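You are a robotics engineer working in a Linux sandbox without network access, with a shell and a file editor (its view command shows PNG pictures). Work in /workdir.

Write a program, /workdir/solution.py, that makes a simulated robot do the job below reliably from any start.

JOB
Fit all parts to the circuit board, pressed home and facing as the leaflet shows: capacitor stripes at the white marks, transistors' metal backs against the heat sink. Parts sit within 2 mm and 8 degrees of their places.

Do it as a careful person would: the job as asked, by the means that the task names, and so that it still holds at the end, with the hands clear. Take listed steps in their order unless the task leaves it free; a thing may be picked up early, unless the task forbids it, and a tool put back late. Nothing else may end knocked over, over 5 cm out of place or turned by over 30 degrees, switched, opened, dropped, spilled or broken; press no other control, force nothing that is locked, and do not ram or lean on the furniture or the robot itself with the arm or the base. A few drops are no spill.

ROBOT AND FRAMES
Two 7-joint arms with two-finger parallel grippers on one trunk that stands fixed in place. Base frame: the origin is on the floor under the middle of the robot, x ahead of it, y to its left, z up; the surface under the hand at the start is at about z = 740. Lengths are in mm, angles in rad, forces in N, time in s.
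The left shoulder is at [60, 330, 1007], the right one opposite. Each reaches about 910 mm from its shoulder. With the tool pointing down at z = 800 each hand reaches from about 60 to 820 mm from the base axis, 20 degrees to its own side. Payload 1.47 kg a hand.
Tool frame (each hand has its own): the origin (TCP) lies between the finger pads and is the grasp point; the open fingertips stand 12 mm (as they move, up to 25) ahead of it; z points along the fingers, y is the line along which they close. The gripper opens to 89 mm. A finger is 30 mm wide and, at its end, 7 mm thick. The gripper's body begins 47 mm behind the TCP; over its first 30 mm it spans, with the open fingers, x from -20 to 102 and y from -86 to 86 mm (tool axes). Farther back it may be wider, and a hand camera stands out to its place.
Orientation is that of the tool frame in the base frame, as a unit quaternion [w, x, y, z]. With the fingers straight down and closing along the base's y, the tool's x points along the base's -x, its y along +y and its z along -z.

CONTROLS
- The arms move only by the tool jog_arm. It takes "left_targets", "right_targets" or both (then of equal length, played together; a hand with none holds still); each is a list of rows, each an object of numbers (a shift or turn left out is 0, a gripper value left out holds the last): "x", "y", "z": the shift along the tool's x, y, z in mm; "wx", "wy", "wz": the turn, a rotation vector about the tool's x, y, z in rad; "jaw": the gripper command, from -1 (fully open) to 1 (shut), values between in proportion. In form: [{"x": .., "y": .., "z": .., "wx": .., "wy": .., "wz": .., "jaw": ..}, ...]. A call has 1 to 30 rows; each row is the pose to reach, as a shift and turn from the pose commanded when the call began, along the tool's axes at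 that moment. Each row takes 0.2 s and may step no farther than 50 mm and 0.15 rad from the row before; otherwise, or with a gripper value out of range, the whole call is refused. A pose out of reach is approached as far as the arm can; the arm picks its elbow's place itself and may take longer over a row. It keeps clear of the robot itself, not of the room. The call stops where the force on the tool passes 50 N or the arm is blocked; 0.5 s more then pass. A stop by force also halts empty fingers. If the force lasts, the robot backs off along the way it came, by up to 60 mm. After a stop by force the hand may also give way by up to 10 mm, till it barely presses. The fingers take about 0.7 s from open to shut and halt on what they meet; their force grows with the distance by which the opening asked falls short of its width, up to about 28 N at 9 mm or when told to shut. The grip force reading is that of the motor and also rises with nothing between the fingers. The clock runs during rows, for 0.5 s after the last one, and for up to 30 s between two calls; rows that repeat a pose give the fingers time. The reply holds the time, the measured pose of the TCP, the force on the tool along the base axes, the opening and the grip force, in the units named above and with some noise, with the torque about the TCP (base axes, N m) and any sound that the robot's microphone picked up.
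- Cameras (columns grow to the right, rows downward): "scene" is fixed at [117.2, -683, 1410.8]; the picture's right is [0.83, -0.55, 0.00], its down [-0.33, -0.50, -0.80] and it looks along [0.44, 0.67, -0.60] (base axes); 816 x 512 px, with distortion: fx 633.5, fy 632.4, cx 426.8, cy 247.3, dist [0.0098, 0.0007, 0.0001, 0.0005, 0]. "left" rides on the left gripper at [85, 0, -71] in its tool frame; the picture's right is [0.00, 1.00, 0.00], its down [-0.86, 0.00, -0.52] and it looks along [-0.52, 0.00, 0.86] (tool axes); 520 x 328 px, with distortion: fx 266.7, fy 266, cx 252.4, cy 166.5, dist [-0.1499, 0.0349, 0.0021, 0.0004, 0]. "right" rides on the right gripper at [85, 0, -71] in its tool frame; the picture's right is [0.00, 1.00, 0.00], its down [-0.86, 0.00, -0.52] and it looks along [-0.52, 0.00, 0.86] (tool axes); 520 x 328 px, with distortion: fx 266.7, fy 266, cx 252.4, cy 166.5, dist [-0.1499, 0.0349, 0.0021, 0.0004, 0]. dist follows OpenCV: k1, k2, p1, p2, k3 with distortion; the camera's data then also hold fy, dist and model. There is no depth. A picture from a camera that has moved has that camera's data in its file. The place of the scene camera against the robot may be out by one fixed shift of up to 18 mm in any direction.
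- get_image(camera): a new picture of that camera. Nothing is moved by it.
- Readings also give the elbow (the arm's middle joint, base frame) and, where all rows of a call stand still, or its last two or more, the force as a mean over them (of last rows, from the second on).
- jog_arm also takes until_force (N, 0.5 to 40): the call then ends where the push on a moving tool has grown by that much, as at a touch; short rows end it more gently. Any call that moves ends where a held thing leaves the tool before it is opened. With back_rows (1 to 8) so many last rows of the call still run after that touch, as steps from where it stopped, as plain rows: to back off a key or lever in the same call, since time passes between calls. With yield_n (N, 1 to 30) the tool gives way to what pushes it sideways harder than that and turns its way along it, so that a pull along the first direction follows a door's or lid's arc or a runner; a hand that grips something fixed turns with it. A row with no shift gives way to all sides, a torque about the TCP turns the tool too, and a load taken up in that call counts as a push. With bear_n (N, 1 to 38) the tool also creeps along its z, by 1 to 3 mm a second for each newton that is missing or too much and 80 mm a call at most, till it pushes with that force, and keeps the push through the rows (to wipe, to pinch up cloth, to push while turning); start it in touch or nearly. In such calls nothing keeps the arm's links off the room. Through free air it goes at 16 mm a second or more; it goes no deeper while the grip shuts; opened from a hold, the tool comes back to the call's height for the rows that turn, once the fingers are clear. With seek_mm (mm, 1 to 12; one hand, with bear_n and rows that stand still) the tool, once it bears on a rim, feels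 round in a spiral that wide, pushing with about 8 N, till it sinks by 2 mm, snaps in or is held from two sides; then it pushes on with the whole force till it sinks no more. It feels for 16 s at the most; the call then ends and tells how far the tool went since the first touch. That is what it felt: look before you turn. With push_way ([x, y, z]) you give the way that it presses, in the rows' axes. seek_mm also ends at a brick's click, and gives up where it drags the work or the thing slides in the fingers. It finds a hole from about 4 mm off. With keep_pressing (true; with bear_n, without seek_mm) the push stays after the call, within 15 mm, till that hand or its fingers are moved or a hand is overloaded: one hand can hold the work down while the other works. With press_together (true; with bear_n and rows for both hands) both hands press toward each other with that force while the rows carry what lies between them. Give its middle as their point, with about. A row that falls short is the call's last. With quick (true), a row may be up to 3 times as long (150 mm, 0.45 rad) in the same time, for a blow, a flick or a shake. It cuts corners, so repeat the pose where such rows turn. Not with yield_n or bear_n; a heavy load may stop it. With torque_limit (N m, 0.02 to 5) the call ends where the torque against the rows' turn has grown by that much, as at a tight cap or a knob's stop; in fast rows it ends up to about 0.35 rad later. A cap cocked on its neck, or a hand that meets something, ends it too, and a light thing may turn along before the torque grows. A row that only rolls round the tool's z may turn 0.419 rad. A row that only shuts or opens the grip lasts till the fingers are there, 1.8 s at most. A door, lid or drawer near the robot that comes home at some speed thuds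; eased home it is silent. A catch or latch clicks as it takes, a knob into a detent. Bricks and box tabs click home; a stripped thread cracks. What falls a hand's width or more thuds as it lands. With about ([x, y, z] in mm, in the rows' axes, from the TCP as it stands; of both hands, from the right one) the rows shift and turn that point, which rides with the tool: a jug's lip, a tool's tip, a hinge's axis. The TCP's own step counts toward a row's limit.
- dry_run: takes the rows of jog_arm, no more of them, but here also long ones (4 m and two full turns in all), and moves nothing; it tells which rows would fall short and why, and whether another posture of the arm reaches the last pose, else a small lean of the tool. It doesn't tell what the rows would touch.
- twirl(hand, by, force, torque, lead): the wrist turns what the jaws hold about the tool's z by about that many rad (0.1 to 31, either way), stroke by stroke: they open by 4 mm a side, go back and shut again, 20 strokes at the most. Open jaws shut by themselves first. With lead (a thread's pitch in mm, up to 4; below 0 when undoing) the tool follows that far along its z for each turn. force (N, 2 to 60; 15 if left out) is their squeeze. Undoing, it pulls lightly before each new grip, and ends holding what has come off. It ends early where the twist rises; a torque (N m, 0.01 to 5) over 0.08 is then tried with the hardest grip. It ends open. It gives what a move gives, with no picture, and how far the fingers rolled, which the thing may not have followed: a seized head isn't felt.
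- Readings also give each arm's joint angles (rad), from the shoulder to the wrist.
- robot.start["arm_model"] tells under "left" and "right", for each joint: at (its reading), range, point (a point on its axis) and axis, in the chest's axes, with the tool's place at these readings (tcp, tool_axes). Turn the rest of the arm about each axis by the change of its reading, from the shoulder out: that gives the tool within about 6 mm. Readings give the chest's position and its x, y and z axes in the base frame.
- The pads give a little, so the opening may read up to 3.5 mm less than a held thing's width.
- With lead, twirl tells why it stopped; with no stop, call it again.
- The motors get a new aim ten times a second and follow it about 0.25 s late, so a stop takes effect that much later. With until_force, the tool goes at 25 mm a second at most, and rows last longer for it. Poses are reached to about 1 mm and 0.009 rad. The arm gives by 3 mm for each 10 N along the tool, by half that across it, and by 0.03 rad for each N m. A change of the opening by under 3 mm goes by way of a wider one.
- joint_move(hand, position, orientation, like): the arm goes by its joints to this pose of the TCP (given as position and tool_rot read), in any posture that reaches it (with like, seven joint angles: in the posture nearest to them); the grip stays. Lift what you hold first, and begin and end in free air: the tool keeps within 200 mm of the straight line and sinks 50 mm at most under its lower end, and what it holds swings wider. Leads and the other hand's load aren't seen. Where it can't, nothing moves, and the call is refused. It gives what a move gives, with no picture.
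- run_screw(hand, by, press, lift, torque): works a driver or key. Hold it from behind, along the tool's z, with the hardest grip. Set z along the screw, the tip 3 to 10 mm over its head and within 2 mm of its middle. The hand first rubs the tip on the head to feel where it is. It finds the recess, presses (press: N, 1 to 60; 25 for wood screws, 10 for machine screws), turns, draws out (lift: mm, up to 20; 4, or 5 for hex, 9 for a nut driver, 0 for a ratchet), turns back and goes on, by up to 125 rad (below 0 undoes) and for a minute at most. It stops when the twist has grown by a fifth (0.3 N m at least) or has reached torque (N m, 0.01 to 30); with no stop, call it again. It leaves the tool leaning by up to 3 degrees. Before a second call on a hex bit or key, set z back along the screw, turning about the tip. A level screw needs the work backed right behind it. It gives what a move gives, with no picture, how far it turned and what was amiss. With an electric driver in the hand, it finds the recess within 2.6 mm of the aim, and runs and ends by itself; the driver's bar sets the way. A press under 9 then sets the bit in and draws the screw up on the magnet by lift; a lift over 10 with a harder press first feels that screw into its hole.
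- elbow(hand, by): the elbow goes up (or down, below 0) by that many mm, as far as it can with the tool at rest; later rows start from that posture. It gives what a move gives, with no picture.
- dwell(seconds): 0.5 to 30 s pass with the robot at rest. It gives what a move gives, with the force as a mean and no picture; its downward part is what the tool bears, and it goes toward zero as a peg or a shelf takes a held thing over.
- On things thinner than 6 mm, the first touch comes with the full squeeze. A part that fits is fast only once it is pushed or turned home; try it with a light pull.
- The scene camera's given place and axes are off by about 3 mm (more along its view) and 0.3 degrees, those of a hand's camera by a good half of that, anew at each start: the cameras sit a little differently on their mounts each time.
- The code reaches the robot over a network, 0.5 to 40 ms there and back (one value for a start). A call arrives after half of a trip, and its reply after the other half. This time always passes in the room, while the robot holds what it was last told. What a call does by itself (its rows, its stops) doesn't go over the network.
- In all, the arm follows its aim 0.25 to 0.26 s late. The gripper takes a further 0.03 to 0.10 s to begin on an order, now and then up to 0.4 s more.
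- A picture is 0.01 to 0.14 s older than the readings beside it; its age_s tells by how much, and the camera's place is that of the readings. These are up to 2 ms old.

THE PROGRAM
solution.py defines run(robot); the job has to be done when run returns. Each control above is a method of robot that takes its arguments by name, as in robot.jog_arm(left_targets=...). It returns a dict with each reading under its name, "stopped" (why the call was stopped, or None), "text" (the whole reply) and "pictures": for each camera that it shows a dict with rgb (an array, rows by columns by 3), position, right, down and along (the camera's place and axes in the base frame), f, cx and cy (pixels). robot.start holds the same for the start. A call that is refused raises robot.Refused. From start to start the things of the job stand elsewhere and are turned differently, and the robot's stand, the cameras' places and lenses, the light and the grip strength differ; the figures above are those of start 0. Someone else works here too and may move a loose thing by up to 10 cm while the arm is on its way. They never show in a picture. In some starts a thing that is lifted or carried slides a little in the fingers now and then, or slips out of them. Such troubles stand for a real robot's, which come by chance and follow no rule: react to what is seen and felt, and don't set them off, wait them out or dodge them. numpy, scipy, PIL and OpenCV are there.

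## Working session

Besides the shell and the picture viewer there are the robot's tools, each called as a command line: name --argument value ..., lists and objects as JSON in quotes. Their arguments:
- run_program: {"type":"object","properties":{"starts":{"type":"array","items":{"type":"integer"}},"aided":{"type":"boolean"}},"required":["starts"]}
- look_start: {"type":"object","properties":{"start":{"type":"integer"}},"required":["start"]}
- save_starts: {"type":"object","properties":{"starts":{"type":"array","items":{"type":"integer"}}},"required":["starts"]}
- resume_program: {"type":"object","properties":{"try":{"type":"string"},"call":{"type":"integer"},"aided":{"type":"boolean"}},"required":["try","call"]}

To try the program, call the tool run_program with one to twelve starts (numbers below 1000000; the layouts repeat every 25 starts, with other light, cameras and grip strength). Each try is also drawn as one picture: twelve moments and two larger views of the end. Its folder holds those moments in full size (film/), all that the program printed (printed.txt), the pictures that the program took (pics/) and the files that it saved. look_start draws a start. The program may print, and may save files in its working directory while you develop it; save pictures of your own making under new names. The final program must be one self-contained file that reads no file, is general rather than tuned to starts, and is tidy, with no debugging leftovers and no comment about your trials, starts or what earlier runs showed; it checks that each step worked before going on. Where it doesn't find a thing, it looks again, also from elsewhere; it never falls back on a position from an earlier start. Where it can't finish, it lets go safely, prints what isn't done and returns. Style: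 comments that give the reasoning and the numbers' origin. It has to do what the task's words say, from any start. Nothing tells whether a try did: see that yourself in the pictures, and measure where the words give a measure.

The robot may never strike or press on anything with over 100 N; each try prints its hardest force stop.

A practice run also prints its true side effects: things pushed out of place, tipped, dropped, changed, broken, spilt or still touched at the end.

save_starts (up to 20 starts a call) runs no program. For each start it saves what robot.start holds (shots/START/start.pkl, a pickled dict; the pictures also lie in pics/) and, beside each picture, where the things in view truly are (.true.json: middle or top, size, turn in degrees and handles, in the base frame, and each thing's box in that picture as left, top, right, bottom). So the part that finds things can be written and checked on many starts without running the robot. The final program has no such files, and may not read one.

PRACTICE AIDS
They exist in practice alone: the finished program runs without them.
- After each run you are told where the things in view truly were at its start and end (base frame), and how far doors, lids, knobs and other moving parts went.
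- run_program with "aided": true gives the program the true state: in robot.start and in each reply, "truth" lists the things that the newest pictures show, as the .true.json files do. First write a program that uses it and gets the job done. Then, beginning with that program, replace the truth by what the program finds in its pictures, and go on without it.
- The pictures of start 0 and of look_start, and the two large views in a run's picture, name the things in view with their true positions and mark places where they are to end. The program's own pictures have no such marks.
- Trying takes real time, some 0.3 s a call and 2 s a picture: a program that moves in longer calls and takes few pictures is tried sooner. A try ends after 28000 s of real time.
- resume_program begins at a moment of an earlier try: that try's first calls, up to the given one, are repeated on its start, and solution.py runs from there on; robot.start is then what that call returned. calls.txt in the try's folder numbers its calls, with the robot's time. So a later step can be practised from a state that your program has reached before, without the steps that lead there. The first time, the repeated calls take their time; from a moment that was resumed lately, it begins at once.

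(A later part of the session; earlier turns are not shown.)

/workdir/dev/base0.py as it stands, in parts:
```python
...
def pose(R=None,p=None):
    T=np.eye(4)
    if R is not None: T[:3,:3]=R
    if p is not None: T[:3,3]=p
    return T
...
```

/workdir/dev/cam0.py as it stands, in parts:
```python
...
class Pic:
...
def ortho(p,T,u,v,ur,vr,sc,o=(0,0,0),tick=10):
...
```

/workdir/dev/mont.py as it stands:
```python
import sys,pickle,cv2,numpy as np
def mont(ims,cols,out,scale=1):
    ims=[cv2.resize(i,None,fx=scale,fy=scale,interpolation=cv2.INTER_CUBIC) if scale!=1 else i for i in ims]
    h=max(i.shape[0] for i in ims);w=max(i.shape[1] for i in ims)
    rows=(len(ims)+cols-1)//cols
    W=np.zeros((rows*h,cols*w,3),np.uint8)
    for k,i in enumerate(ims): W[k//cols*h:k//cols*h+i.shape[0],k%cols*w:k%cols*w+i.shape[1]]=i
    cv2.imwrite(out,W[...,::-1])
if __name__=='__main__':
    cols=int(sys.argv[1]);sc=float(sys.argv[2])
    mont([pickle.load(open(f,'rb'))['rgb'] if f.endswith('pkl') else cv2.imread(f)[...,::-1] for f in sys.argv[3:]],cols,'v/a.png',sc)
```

View /workdir/v/a.png

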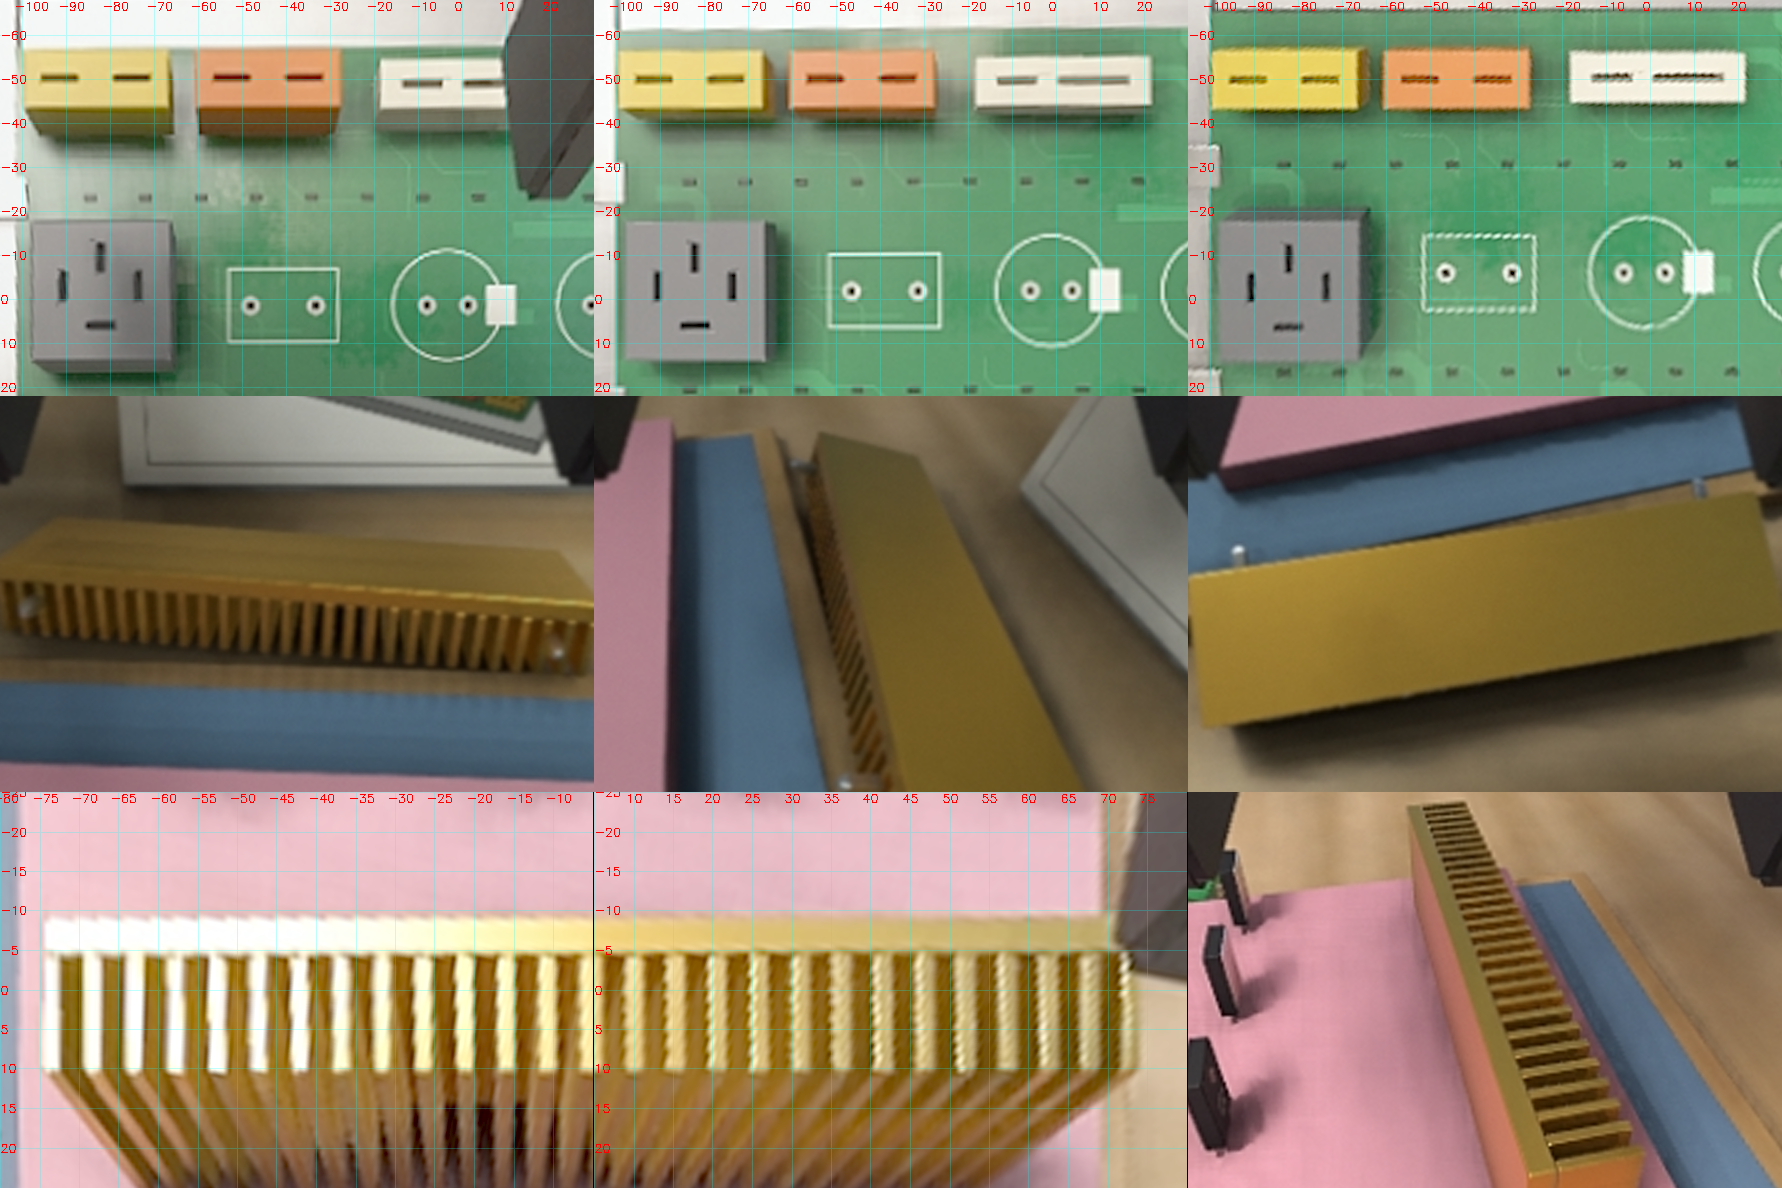

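```bash
cd /workdir; python3 - <<'E'
import sys; sys.path.insert(0,'dev')
from cam0 import *
from base0 import pose
import json
def start(s):
    d=pickle.load(open(f'shots/{s}/start.pkl','rb'))
    th=[t for c in ('scene','left','right') for t in json.load(open(f'shots/{s}/pics/000_{c}.true.json'))['things']]
    card=[t for t in th if t['name']=='logic card'][0]['centre']
    return d,np.array([card[0]+71,card[1]-185,768.6])
d,c=start(5)
T=pose(None,c)
ims=[ortho(Pic(d['pictures'][h]),T,[0,1,0],[1,0,0],r,(-250,300),1.6,o=(0,0,-5.6),tick=50) for h,r in (('right',(-500,50)),('left',(-50,500)))]
top=np.concatenate(ims,1)
sm=[]
for s in range(0,24,2):
    d,c=start(s); sm.append(ortho(Pic(d['pictures']['right']),pose(None,c),[0,1,0],[1,0,0],(-500,380),(-260,400),0.5,o=(0,0,-28.6),tick=100))
mont(sm,4,'v/b.png'); b=cv2.imread('v/b.png')[...,::-1]
mont([np.concatenate([top,b[:,:top.shape[1]]],0)],1,'v/a.png')
for s in range(25):
    d,c=start(s); print(s,c[:2],d['right_position'],d['left_position'],d['pictures']['right']['f'],d['pictures']['right']['dist'][:2],end=' | ' if s%2==0 else '\n')
E
```

```text
0 [545. -39.] [438.4, -147.5, 1066.1] [409.1, 216.3, 1067.1] 266.7 [-0.1499  0.0349] | 1 [645. -89.] [328.0, -627.8, 1069.4] [426.8, 178.5, 1058.7] 266.7 [-0.1499  0.0349]
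2 [595.  61.] [460.4, -46.8, 1032.0] [458.2, 274.2, 993.3] 266.7 [-0.1499  0.0349] | 3 [595. -39.] [434.0, -160.8, 1021.7] [440.7, 141.0, 1058.5] 266.7 [-0.1499  0.0349]
4 [545.  11.] [434.8, -159.0, 1031.8] [393.7, 243.2, 1076.1] 266.7 [-0.1499  0.0349] | 5 [545. -39.] [371.0, -125.2, 1083.4] [430.1, 240.8, 1069.8] 266.7 [-0.1499  0.0349]
6 [445. -39.] [430.2, -170.5, 1026.9] [425.4, 182.6, 1069.2] 266.7 [-0.1499  0.0349] | 7 [545.  61.] [374.6, -114.0, 1074.9] [447.1, 213.7, 1088.5] 266.7 [-0.1499  0.0349]
8 [445. -39.] [441.3, -138.7, 1005.7] [421.5, 191.5, 1037.5] 266.7 [-0.1499  0.0349] | 9 [495.  11.] [437.8, -150.5, 1067.7] [353.5, 168.5, 1093.4] 266.7 [-0.1499  0.0349]
10 [445. -39.] [453.3, -227.8, 1030.5] [413.3, 208.3, 1082.6] 266.7 [-0.1499  0.0349] | 11 [495.  11.] [449.8, -109.3, 1014.8] [394.9, 241.5, 1102.8] 266.7 [-0.1499  0.0349]
12 [595.  11.] [436.9, -153.0, 1034.4] [404.4, 224.8, 1091.5] 266.7 [-0.1499  0.0349] | 13 [595.  11.] [369.1, -130.4, 1089.9] [424.7, 183.7, 1006.2] 266.7 [-0.1499  0.0349]
14 [545. -89.] [404.2, -225.2, 1041.5] [436.6, 153.5, 1024.6] 266.7 [-0.1499  0.0349] | 15 [545. -39.] [489.2, -250.1, 1009.3] [435.6, 156.4, 999.5] 266.7 [-0.1499  0.0349]
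16 [545.  61.] [455.6, -82.0, 1044.6] [439.1, 235.7, 1002.1] 266.7 [-0.1499  0.0349] | 17 [545. -39.] [354.3, -602.0, 1037.8] [470.0, 253.6, 1011.6] 266.7 [-0.1499  0.0349]
18 [445. -39.] [368.7, -131.6, 1090.9] [469.1, 255.4, 1004.8] 266.7 [-0.1499  0.0349] | 19 [495.  11.] [375.7, -110.4, 1076.2] [350.3, 175.1, 1103.1] 266.7 [-0.1499  0.0349]
20 [545. -39.] [433.4, -162.6, 1022.9] [427.1, 178.3, 1058.6] 266.7 [-0.1499  0.0349] | 21 [545.  61.] [439.7, -144.0, 1053.5] [402.7, 228.3, 1044.6] 266.7 [-0.1499  0.0349]
22 [695.  61.] [443.8, -131.2, 998.4] [419.1, 314.5, 1060.2] 266.7 [-0.1499  0.0349] | 23 [645. -39.] [415.1, -204.8, 1045.2] [437.4, 151.6, 1051.2] 266.7 [-0.1499  0.0349]
24 [445.  61.] [384.5, -74.1, 1063.2] [380.3, 262.9, 1071.3] 266.7 [-0.1499  0.0349] | 
```

View /workdir/v/a.png

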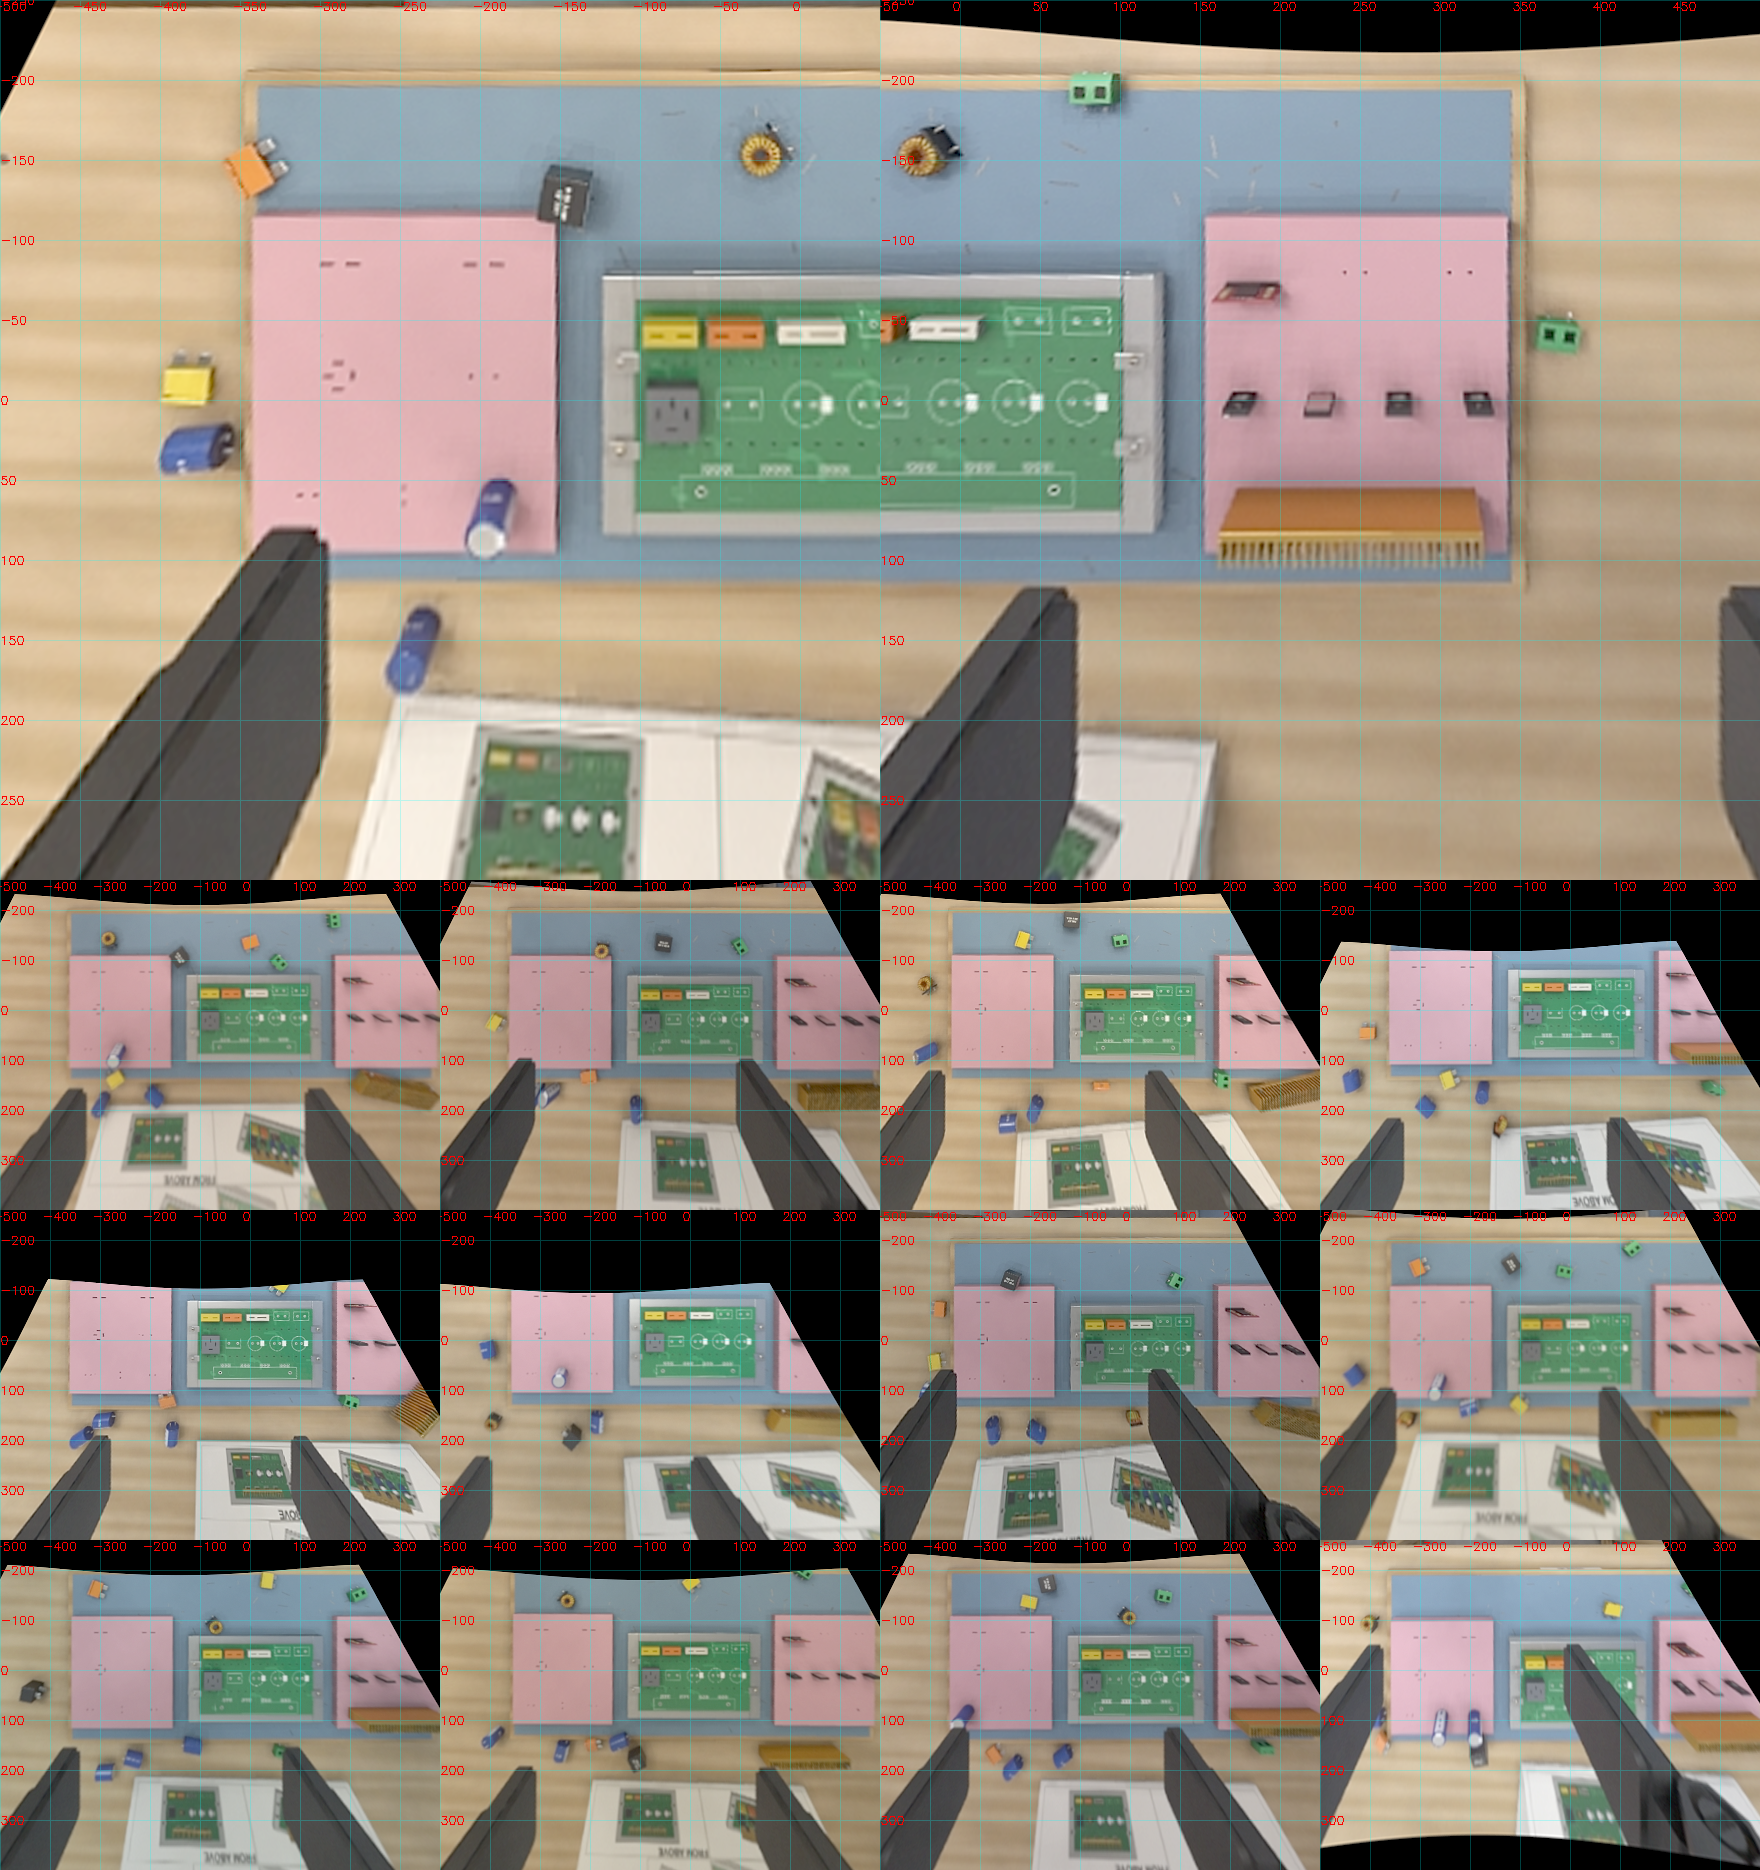

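```bash
cd /workdir; ls; ls dev runs; cat dev/base0.py; cat dev/kin0.py; cat dev/cam0.py
```

```text
dev
pics
runs
shots
solution.py
start0
tr.py
truth.txt
v
dev:
__pycache__
ba0.py
ba1.py
ba2.py
base0.py
cam0.py
crops.py
kin0.py
mont.py
pnp0.py
runs

runs:
003_start5
004_start5
005_start5
005_start6
005_start7
005_start8
006_start10
006_start5
007_start5
008_start5
import numpy as np, time, os, sys, pickle
from scipy.spatial.transform import Rotation as Rot
def pose(R=None,p=None):
    T=np.eye(4)
    if R is not None: T[:3,:3]=R
    if p is not None: T[:3,3]=p
    return T
def rx(a): return Rot.from_rotvec([a,0,0]).as_matrix()
def ry(a): return Rot.from_rotvec([0,a,0]).as_matrix()
def rz(a): return Rot.from_rotvec([0,0,a]).as_matrix()
inv=np.linalg.inv
DOWN=np.diag([-1.,1,-1])
CAM=np.array([85,0,-71.])
class Bot:
    def __init__(s,robot):
        s.r=robot; s.last=robot.start; s.n=0
    def T(s,h):
        q=s.last[h+'_tool_rot']
        return pose(Rot.from_quat([q[1],q[2],q[3],q[0]]).as_matrix(),s.last[h+'_position'])
    def jog(s,**k):
        t=time.time(); s.last=s.r.jog_arm(**k); s.dt=time.time()-t
        if s.last['stopped']: print('STOP',s.last['stopped'])
        return s.last
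    def move(s,h,T,step=35,turn=0.14,jaw=None,**k):
        D=inv(s.T(h))@T
        w=Rot.from_matrix(D[:3,:3]).as_rotvec(); p=D[:3,3]
        n=int(max(1,np.ceil(np.linalg.norm(p)/step),np.ceil(np.linalg.norm(w)/turn)))
        if n>30:
            s.move(h,s.T(h)@pose(Rot.from_rotvec(w/2).as_matrix(),p/2),step,turn,jaw,**k); return s.move(h,T,step,turn,jaw,**k)
        rows=[dict(zip(('x','y','z','wx','wy','wz'),map(float,np.r_[p,w]*(i+1)/n))) for i in range(n)]
        if jaw is not None:
            for r in rows: r['jaw']=jaw
        return s.jog(**{h+'_targets':rows},**k)
    def snap(s,h,name):
        r=s.r.get_image(camera=h); s.img=r
        p=dict(r['pictures'][h]); p['T']=s.T(h) if h!='scene' else None; p['truth']=r.get('truth'); p["width"]=s.last.get(h+"_gripper_width"); p['hand']=h
        p['TL']=s.T('left');p['TR']=s.T('right')
        pickle.dump(p,open(name+'.pkl','wb')); return p
def look_pose(target,dist,yaw=0,pitch=0):
    # pitch: 0 = camera looks straight down; + = looks forward
    R=rz(yaw)@ry(-pitch+np.radians(31.1))@DOWN
    along=R@np.array([-0.5165,0,0.8563])
    return pose(R,np.array(target)-dist*along-R@CAM)
from kin0 import Kin
def goto(b,h,T,jaw=None):
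    if not hasattr(b,'k'): b.k={x:Kin(b.r.start,x) for x in ('left','right')}
    k=b.k[h]; q0=np.array(b.r.start[h+'_joint angles']); 
    seed=np.array([[0,0.2,0,1.3,0,1,0.]]) if h=='right' else np.array([[0,-0.2,0,1.3,0,1,0.]])
    q,e=k.ik(T[None],seed,60,0.02)
    qq=Rot.from_matrix(T[:3,:3]).as_quat()
    try:
        b.last=b.r.joint_move(hand=h,position=[float(x) for x in T[:3,3]],orientation=[float(x) for x in (qq[3],*qq[:3])],like=[float(x) for x in q[0]])
        if b.last['stopped']: print('STOP',b.last['stopped'])
        return True
    except b.r.Refused as x:
        print('refused',h,T[:3,3].round(),e.round(1),str(x)[:200]); return False
def settle(b,h):
    b.jog(**{h+'_targets':[{}]})
def err(b,h,T):
    D=inv(b.T(h))@T; return np.linalg.norm(D[:3,3]),np.linalg.norm(Rot.from_matrix(D[:3,:3]).as_rotvec())
def fine(b,h,T,tol=0.15,n=4,v=False):
    for i in range(n):
        e=err(b,h,T)
        if v: print('   fine',(b.T(h)[:3,3]-T[:3,3]).round(1),round(e[1],4))
        if e[0]<tol and e[1]<0.004: break
        D=inv(b.T(h))@T; r=dict(zip(('x','y','z','wx','wy','wz'),map(float,np.r_[D[:3,3],Rot.from_matrix(D[:3,:3]).as_rotvec()])))
        b.jog(**{h+'_targets':[r,r]})
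def jaw(b,h,w):
    r=b.jog(**{h+'_targets':[{'jaw':float(1-2*w/89)}]}); return r[h+'_gripper_width']
def st(b,h):
    r=b.last; return f"t{r['time_s']} p{r[h+'_position']} F{r[h+'_force']} M{r[h+'_moment']} w{r[h+'_gripper_width']} g{r[h+'_grip_force']} "+' '.join(l for l in r['text'].split('\n') if 'sound' in l or 'hear' in l)
def tru(b,name,near):
    t=[t for t in b.last['truth'] if name in t['name']]
    if not t: return None
    t=min(t,key=lambda t:np.linalg.norm(np.array(t['centre'])-near)); return t['centre'],t['yaw'],t['tilt']
import numpy as np
from scipy.spatial.transform import Rotation as Rot
def skew(a): return np.array([[0,-a[2],a[1]],[a[2],0,-a[0]],[-a[1],a[0],0]])
class Kin:
    def __init__(s,start,h):
        m=start['arm_model'][h]
        C=np.array(start['chest axes']).T; c=np.array(start['chest position'])
        s.at=np.array(m['at']); s.rng=np.array(m['range'])
        s.pt=np.array(m['point'])@C.T+c; s.ax=np.array(m['axis'])@C.T; s.ax/=np.linalg.norm(s.ax,axis=1)[:,None]
        s.R0=Rot.from_matrix(C@np.array(m['tool_axes']).T).as_matrix(); s.p0=C@np.array(m['tcp'])+c
        s.K=np.array([skew(a) for a in s.ax]); s.K2=s.K@s.K
    def fk(s,q):
        n=len(q); d=q-s.at
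        R=np.tile(np.eye(3),(n,1,1)); t=np.zeros((n,3)); P=np.empty((n,7,3)); A=np.empty((n,7,3))
        for j in range(7):
            P[:,j]=R@s.pt[j]+t; A[:,j]=R@s.ax[j]
            R=R@(np.eye(3)+np.sin(d[:,j])[:,None,None]*s.K[j]+(1-np.cos(d[:,j]))[:,None,None]*s.K2[j])
            t=P[:,j]-R@s.pt[j]
        return R@s.R0,R@s.p0+t,P,A
    def ik(s,T,q,it=40,margin=0.1):
        q=q.copy(); lo=s.rng[:,0]+margin; hi=s.rng[:,1]-margin
        for i in range(it):
            R,p,P,A=s.fk(q)
            e=np.c_[(T[:,:3,3]-p)/300,Rot.from_matrix(T[:,:3,:3]@R.transpose(0,2,1)).as_rotvec()]
            J=np.concatenate([np.cross(A,p[:,None]-P)/300,A],2).transpose(0,2,1)
            Ji=J.transpose(0,2,1)@np.linalg.inv(J@J.transpose(0,2,1)+1e-3*np.eye(6))
            g=np.zeros_like(q); g[:,2]=-0.3*q[:,2]*(i<it-8)
            dq=(Ji@(e-(J@g[...,None])[...,0])[...,None])[...,0]+g
            dq*=np.minimum(1,0.6/(np.abs(dq).max(1)+1e-9))[:,None]
            q=q+dq; q[:,6]=(q[:,6]+np.pi)%(2*np.pi)-np.pi; q=np.clip(q,lo,hi)
        return q,np.linalg.norm(e,axis=1)*300
import numpy as np, cv2, pickle, sys
sys.path.insert(0,'/workdir/dev')
from scipy.spatial.transform import Rotation as Rot
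from mont import mont
class Pic:
    def __init__(s,p,fix=None):
        if isinstance(p,str): p=pickle.load(open(p,'rb'))
        s.d=p; s.rgb=p['rgb']; s.hand=p.get('hand')
        s.R0=Rot.from_matrix(np.c_[p['right'],p['down'],p['along']]).as_matrix(); s.p0=np.array(p['position'],float)
        s.set(np.zeros(6) if fix is None else fix)
    def set(s,f):
        s.R=s.R0@Rot.from_rotvec(f[3:]).as_matrix(); s.p=s.p0+s.R0@f[:3]
    def proj(s,X):
        p=s.d; c=(X-s.p)@s.R; x=c[...,0]/c[...,2]; y=c[...,1]/c[...,2]; r=x*x+y*y; k=p['dist']
        g=1+k[0]*r+k[1]*r*r
        return np.stack([p['cx']+p['f']*(x*g+2*k[2]*x*y+k[3]*(r+2*x*x)),p['cy']+p['fy']*(y*g+k[2]*(r+2*y*y)+2*k[3]*x*y)],-1)
    def plane(s,o,u,v,us,vs,interp=cv2.INTER_CUBIC):
        X=np.array(o,float)+us[None,:,None]*np.array(u,float)+vs[:,None,None]*np.array(v,float)
        m=s.proj(X).astype(np.float32)
        return cv2.remap(s.rgb,m[...,0],m[...,1],interp)
def ortho(p,T,u,v,ur,vr,sc,o=(0,0,0),tick=10):
    u=np.array(u,float);v=np.array(v,float)
    us=np.arange(*ur,1/sc);vs=np.arange(*vr,1/sc)
    im=p.plane(T[:3,3]+T[:3,:3]@np.array(o,float),T[:3,:3]@u,T[:3,:3]@v,us,vs)
    im=(255*(im/255.)**0.6).astype(np.uint8); g=im.copy()
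    for t in range(int(np.ceil(ur[0]/tick))*tick,int(ur[1]),tick):
        x=int(round((t-ur[0])*sc)); cv2.line(g,(x,0),(x,len(vs)),(0,255,255)); cv2.putText(im,str(t),(x-8,10),0,0.4,(255,0,0),1);cv2.putText(g,str(t),(x-8,10),0,0.4,(255,0,0),1)
    for t in range(int(np.ceil(vr[0]/tick))*tick,int(vr[1]),tick):
        y=int(round((t-vr[0])*sc)); cv2.line(g,(0,y),(len(us),y),(0,255,255)); cv2.putText(im,str(t),(0,y+4),0,0.4,(255,0,0),1);cv2.putText(g,str(t),(0,y+4),0,0.4,(255,0,0),1)
    return cv2.addWeighted(im,0.75,g,0.25,0)
```

```bash
cd /workdir; cat dev/ba2.py; cat dev/ba1.py; head -c 6000 truth.txt; cat solution.py
```

```text
from ba0 import *
from kin0 import Kin
np.set_printoptions(suppress=True,linewidth=160)
for run,c,s in (('runs/006_start5',[545,-39],5),('runs/006_start10',[445,-39],10)):
  st=pickle.load(open(f'../shots/{s}/start.pkl','rb'))
  obs=pickle.load(open(run+'/obs.pkl','rb')); O=[]
  for f,i,u in obs:
    p=Pic(f);h=p.hand;k=Kin(st,h)
    q,e=k.ik(p.d['T'][None],np.array([[0,0.2 if h=='right' else -0.2,0,1.3,0,1,0.]]),60,0.02)
    R,t,P,A=k.fk(q); O.append((p,i,u,P[0],A[0],p.R0.copy(),p.p0.copy()))
  for mode in ('joints','base'):
    def res(x):
        P=Rot.from_rotvec([0,0,x[3]/200]).apply(np.c_[RINGS[:,:2],np.zeros(len(RINGS))])+np.r_[c,768.6]+x[:3]
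        r=[]
        for p,i,u,Pj,A,R0,p0 in O:
            y=x[4:17] if p.hand=='left' else x[17:]
            if mode=='joints':
                dq=y[6:]/500; w=dq@A; v=dq@np.cross(A,p0-Pj)
            else:
                w=y[9:12]/500; v=y[6:9]+np.cross(w,p0-Pj[0])
            p.R0=Rot.from_rotvec(w).as_matrix()@R0; p.p0=p0+v
            p.set(np.r_[y[:3],y[3:6]/200]); r.append((p.proj(P[i])-u).ravel())
        return np.concatenate(r+[x*0.1])
    x=np.zeros(30)
    for it in range(4):
        r=res(x);J=np.array([(res(x+1e-3*e)-r)/1e-3 for e in np.eye(30)]).T; x=x-np.linalg.lstsq(J,r,rcond=None)[0]
    r=res(x); print(mode,r.std().round(3),x[:4].round(2),'\n',x[4:17].round(2),'\n',x[17:].round(2))
    k=0
    for p,i,u,*_ in O:
        a=r[k:k+2*len(i)].reshape(-1,2);k+=2*len(i); print(a.mean(0).round(2),end='')
    print()
from ba0 import *
np.set_printoptions(suppress=True,linewidth=160)
for run,c in (('runs/006_start5',[545,-39]),('runs/006_start10',[445,-39])):
  obs=pickle.load(open(run+'/obs.pkl','rb')); fix={}
  for h in ('left','right'):
    O=[(Pic(f),i,u) for f,i,u in obs if h in f]
    def res(x):
        P=Rot.from_rotvec([0,0,x[9]/200]).apply(np.c_[RINGS[:,:2],np.zeros(len(RINGS))])+np.r_[c,768.6]+x[6:9]
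        r=[]
        for p,i,u in O:
            p.set(np.r_[x[:3],x[3:6]/200]); r.append((p.proj(P[i])-u).ravel())
        return np.concatenate(r)
    x=np.zeros(10)
    for it in range(4):
        r=res(x);J=np.array([(res(x+1e-3*e)-r)/1e-3 for e in np.eye(10)]).T; x=x-np.linalg.lstsq(J,r,rcond=None)[0]
    r=res(x); fix[h]=np.r_[x[:3],x[3:6]/200]
    print(h,r.std().round(3),x[:3].round(2),np.degrees(x[3:6]/200).round(2),'board',x[6:9].round(2),np.degrees(x[9]/200).round(3))
    k=0
    for p,i,u in O:
        a=r[k:k+2*len(i)].reshape(-1,2);k+=2*len(i); print(a.mean(0).round(2),end=' ')
    print()
  pickle.dump(fix,open(run+'/fix.pkl','wb'))
--- start 0 16
capacitor          [605, -289, 776] [25, 25, 38] 0 0 [757, 795] 
capacitor          [701, -229, 753] [25, 25, 38] 135 90 [737, 768] 
capacitor          [714, -327, 759] [25, 25, 38] 110 180 [740, 778] 
choke coil         [402, -311, 759] [26, 16, 35] 99 93 [750, 767] 
circuit board fixt [545, -39, 766] [250, 160, 29] -90 0 [751, 780] 
heat sink          [682, 232, 761] [150, 20, 46] 74 104 [740, 781] 
logic card         [474, 146, 772] [36, 7, 33] -90 0 [756, 789] 
orange blade fuse  [409, -41, 755] [29, 9, 30] -73 87 [749, 760] 
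power transistor   [540, 142, 771] [16, 5, 33] -90 0 [755, 788] 
power transistor   [540, 190, 771] [16, 5, 33] 90 0 [755, 788] 
power transistor   [540, 238, 771] [16, 5, 33] -90 0 [755, 788] 
power transistor   [540, 286, 771] [16, 5, 33] -90 0 [755, 788] 
relay              [429, -176, 768] [28, 28, 34] -145 0 [751, 785] 
screw terminal     [363, 113, 758] [26, 14, 25] 5 90 [751, 765] 
screw terminal     [441, 12, 758] [26, 14, 25] -134 90 [751, 765] 
yellow blade fuse  [663, -302, 755] [29, 9, 30] 125 87 [749, 760] 
--- start 1 15
capacitor          [705, -339, 776] [25, 25, 38] 0 0 [757, 795] 
capacitor          [705, -279, 776] [25, 25, 38] -90 0 [757, 795] 
capacitor          [748, -496, 752] [25, 25, 38] 179 90 [738, 767] 
choke coil         [522, -338, 766] [26, 16, 35] 108 61 [748, 783] 
heat sink          [813, 139, 750] [150, 20, 46] -90 90 [740, 760] 
logic card         [574, 96, 772] [36, 7, 33] -90 0 [756, 789] 
orange blade fuse  [756, -238, 755] [29, 9, 30] 87 87 [749, 760] 
power transistor   [640, 92, 771] [16, 5, 33] -90 0 [755, 788] 
power transistor   [640, 140, 771] [16, 5, 33] 90 0 [755, 788] 
power transistor   [640, 188, 771] [16, 5, 33] -90 0 [755, 788] 
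power transistor   [640, 236, 771] [16, 5, 33] -90 0 [755, 788] 
relay              [765, -348, 768] [28, 28, 34] -18 0 [751, 785] 
screw terminal     [471, 202, 758] [26, 14, 25] -17 90 [751, 765] 
screw terminal     [546, 32, 758] [26, 14, 25] -111 90 [751, 765] 
yellow blade fuse  [501, -31, 755] [29, 9, 30] -47 87 [749, 760] 
--- start 2 16
capacitor          [743, -209, 757] [25, 25, 38] -35 29 [733, 781] 
capacitor          [745, -238, 759] [25, 25, 38] -6 180 [740, 778] 
capacitor          [775, -46, 752] [25, 25, 38] -88 90 [735, 770] 
choke coil         [467, -111, 764] [26, 16, 35] -98 58 [748, 780] 
circuit board fixt [595, 61, 766] [250, 160, 29] -90 0 [751, 780] 
heat sink          [749, 348, 751] [150, 20, 46] 92 94 [740, 763] 
logic card         [524, 246, 772] [36, 7, 33] -90 0 [756, 789] 
orange blade fuse  [707, -137, 755] [29, 9, 30] 101 87 [749, 760] 
power transistor   [590, 242, 771] [16, 5, 33] -90 0 [755, 788] 
power transistor   [590, 290, 771] [16, 5, 33] 90 0 [755, 788] 
power transistor   [590, 338, 771] [16, 5, 33] -90 0 [755, 788] 
power transistor   [590, 386, 771] [16, 5, 33] -90 0 [755, 788] 
relay              [452, 1, 768] [28, 28, 34] 81 0 [751, 785] 
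screw terminal     [463, 146, 758] [26, 14, 25] 31 90 [751, 765] 
screw terminal     [704, 452, 747] [26, 14, 25] -132 90 [740, 754] 
yellow blade fuse  [619, -322, 744] [29, 9, 30] -31 87 [739, 749] 
--- start 3 16
capacitor          [673, -435, 753] [25, 25, 38] -65 90 [737, 768] 
capacitor          [742, -322, 757] [25, 25, 38] 109 26 [735, 780] 
capacitor          [776, -221, 753] [25, 25, 38] 79 90 [738, 767] 
choke coil         [430, -68, 759] [26, 16, 35] 135 93 [750, 767] 
controller job boa [560, -39, 751] [720, 340, 23] -90 0 [740, 763] 
heat sink          [729, 232, 761] [150, 20, 46] -99 90 [751, 771] 
logic card         [524, 146, 772] [36, 7, 33] -90 0 [756, 789] 
orange blade fuse  [530, -424, 744] [29, 9, 30] 57 87 [738, 749] 
power transistor   [590, 142, 771] [16, 5, 33] -90 0 [755, 788] 
power transistor   [590, 190, 771] [16, 5, 33] 90 0 [755, 788] 
power transistor   [590, 238, 771] [16, 5, 33] -90 0 [755, 788] 
power transistor   [590, 286, 771] [16, 5, 33] -90 0 [755, 788] 
relay              [453, -339, 768] [28, 28, 34] 48 0 [751, 785] 
screw terminal     [547, 335, 747] [26, 14, 25] -169 90 [740, 754] 
screw terminal     [655, 101, 758] [26, 14, 25] -7 90 [751, 765] 
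yellow blade fuse  [745, -415, 744] [29, 9, 30] 36 87 [738, 749] 
--- start 4 16
capacitor          [614, -381, 758] [25, 25, 38] 126 38 [732, 783] 
capacitor          [724, -177, 752] [25, 25, 38] 69 90 [738, 767] 
capacitor          [755, -232, 753] [25, 25, 38] 6 90 [738, 767] 
choke coil         [492, -390, 748] [26, 16, 35] -53 93 [739, 756] 
circuit board fixt [545, 11, 766] [250, 160, 29] -90 0 [751, 780] 
heat sink          [681, 313, 761] [150, 20, 46] 108 104 [740, 782] 
logic card         [474, 196, 772] [36, 7, 33] -90 0 [756, 789] 
orange blade fuse  [691, -51, 749] [29, 9, 30] -89 57 [736, 761] 
power transistor   [540, 192, 771] [16, 5, 33] -90 0 [755, 788] 
power transistor   [540, 240, 771] [16, 5, 33] 90 0 [755, 788] 
power transistor   [540, 288, 771] [16, 5, 33] -90 0 [755, 788] 
power transistor   [540, 336, 771] [16, 5, 33] -90 0 [755, 788] 
relay              [362, -113, 768] [28, 28, 34] -95 0 [751, 785] 
screw terminal     [405, -18, 758] [26, 14, 25] 97 90 [751, 765] 
screw terminal     [664, 177, 758] [26, 14, 25] 176 90 [751, 765] 
yellow blade fuse  [403, -199, 755] [29, 9, 30] -18 87 [749, 760] 
--- start 5 16
capacitor          [583, -423, 752] [25, 25, 38] -174 90 [738, 767] 
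capacitor          [605, -229, 776] [25, 25, 38] -90 0 [757, 795] 
capacitor          [708, -284, 759] [25, 25, 38] 95 180 [740, 778] 
choke coil         [389, -61, 759] [26, 16, 35] -145 93 [750, 767] 
circuit board fixt [545, -39, 766] [250, 160, 29] -90 0 [751, 780] 
heat sink          [610, 211, 778] [150, 20, 46] -90 0 [755, 801] 
logic card         [474, 146, 772] [36, 7, 33] -90 0 [756, 789] 
orange blade fuse  [401, -386, 755] [29, 9, 30] 30 87 [749, 760] 
power transistor   [540, 142, 771] [16, 5, 33] -90 0 [755, 788] 
power transistor   [540, 190, 771] [16, 5, 33] 90 0 [755, 788] 
power import sys; sys.path.insert(0,'/workdir/dev')
from base0 import *
def frame(x,z): 
    x=np.array(x,float);z=np.array(z,float);z/=np.linalg.norm(z);x=x-z*(x@z);x/=np.linalg.norm(x); return np.c_[x,np.cross(z,x),z]
def run(robot):
    b=Bot(robot); h='left'
    goto(b,'left',pose(rz(np.pi)@DOWN,[450,300,1000]))
    for name,rows in (('zero',lambda i:[{}]),('tiny',lambda i:[{'z':0.2*(-1)**i}]*2),('5mm',lambda i:[{'z':5*(-1)**i}]*2),('40mm',lambda i:[{'z':40*(-1)**i}]*3)):
        P=[b.jog(left_targets=rows(i))['left_position'] for i in range(12)]
        print(name,np.round(np.array(P)[:,:2]-[450,300],1).T.tolist())
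    h='right'; o=np.array([1.17,1.39,1.74])
    pz=np.array([0.5,-0.866,0]); c=np.array([401,-386,755.])
    R=frame(-pz,[0,0,-1]); T=pose(R,c-12.5*pz+[0,0,21.5]+o)
    jaw(b,h,42); goto(b,h,T@pose(None,[0,0,-60])); b.move(h,T,step=15); print(st(b,h)); jaw(b,h,0); print(st(b,h))
    b.move(h,T@pose(None,[0,0,-120])); print(st(b,h),tru(b,'orange',c)); b.snap(h,'own0')
    A=pose(frame([0,-1,-1],[0,1,-1]),[450,-20,900]); goto(b,h,A)
    pc=(A@[-12.5,0,21.5,1])[:3]; zb=np.array([0,-1,-1])/2**.5
    B=pose(frame([1,0,0],zb),pc-zb*(5+24))
    jaw(b,'left',25); goto(b,'left',B@pose(None,[0,0,-60])); b.snap('left','ho0'); b.snap('right','ho1')
    for d in (-20,-8,-4,0):
        b.move('left',B@pose(None,[0,0,d]),step=10); print(d,(inv(B)@b.T('left'))[:3,3].round(1),st(b,'left'),st(b,'right'))
    b.snap('left','ho2'); b.snap('right','ho3')
    jaw(b,'left',0); print(st(b,'left'),st(b,'right'))
    jaw(b,'right',42); print(st(b,'left'),st(b,'right'))
    b.move('right',A@pose(None,[0,0,-60]),step=20); print(st(b,'left'),tru(b,'orange',c)); b.snap('left','ho4'); b.snap('right','ho5')
    # stand it in the foam away from its holes
    T=pose(rz(np.pi/2)@DOWN,[500,-250,763+44+5]); goto(b,'right',pose(rz(np.pi)@DOWN,[300,-450,1000]));goto(b,'left',T@pose(None,[0,0,-60])); b.move('left',T,step=20)
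    b.jog(left_targets=[{'z':float(z)} for z in np.arange(2,24,2)],until_force=6); print(st(b,'left'),tru(b,'orange',c))
    jaw(b,'left',25); b.move('left',T@pose(None,[0,0,-60])); print(tru(b,'orange',c))
    goto(b,'left',pose(rz(np.pi)@DOWN,[450,300,1000]));print(tru(b,'orange',c))
```

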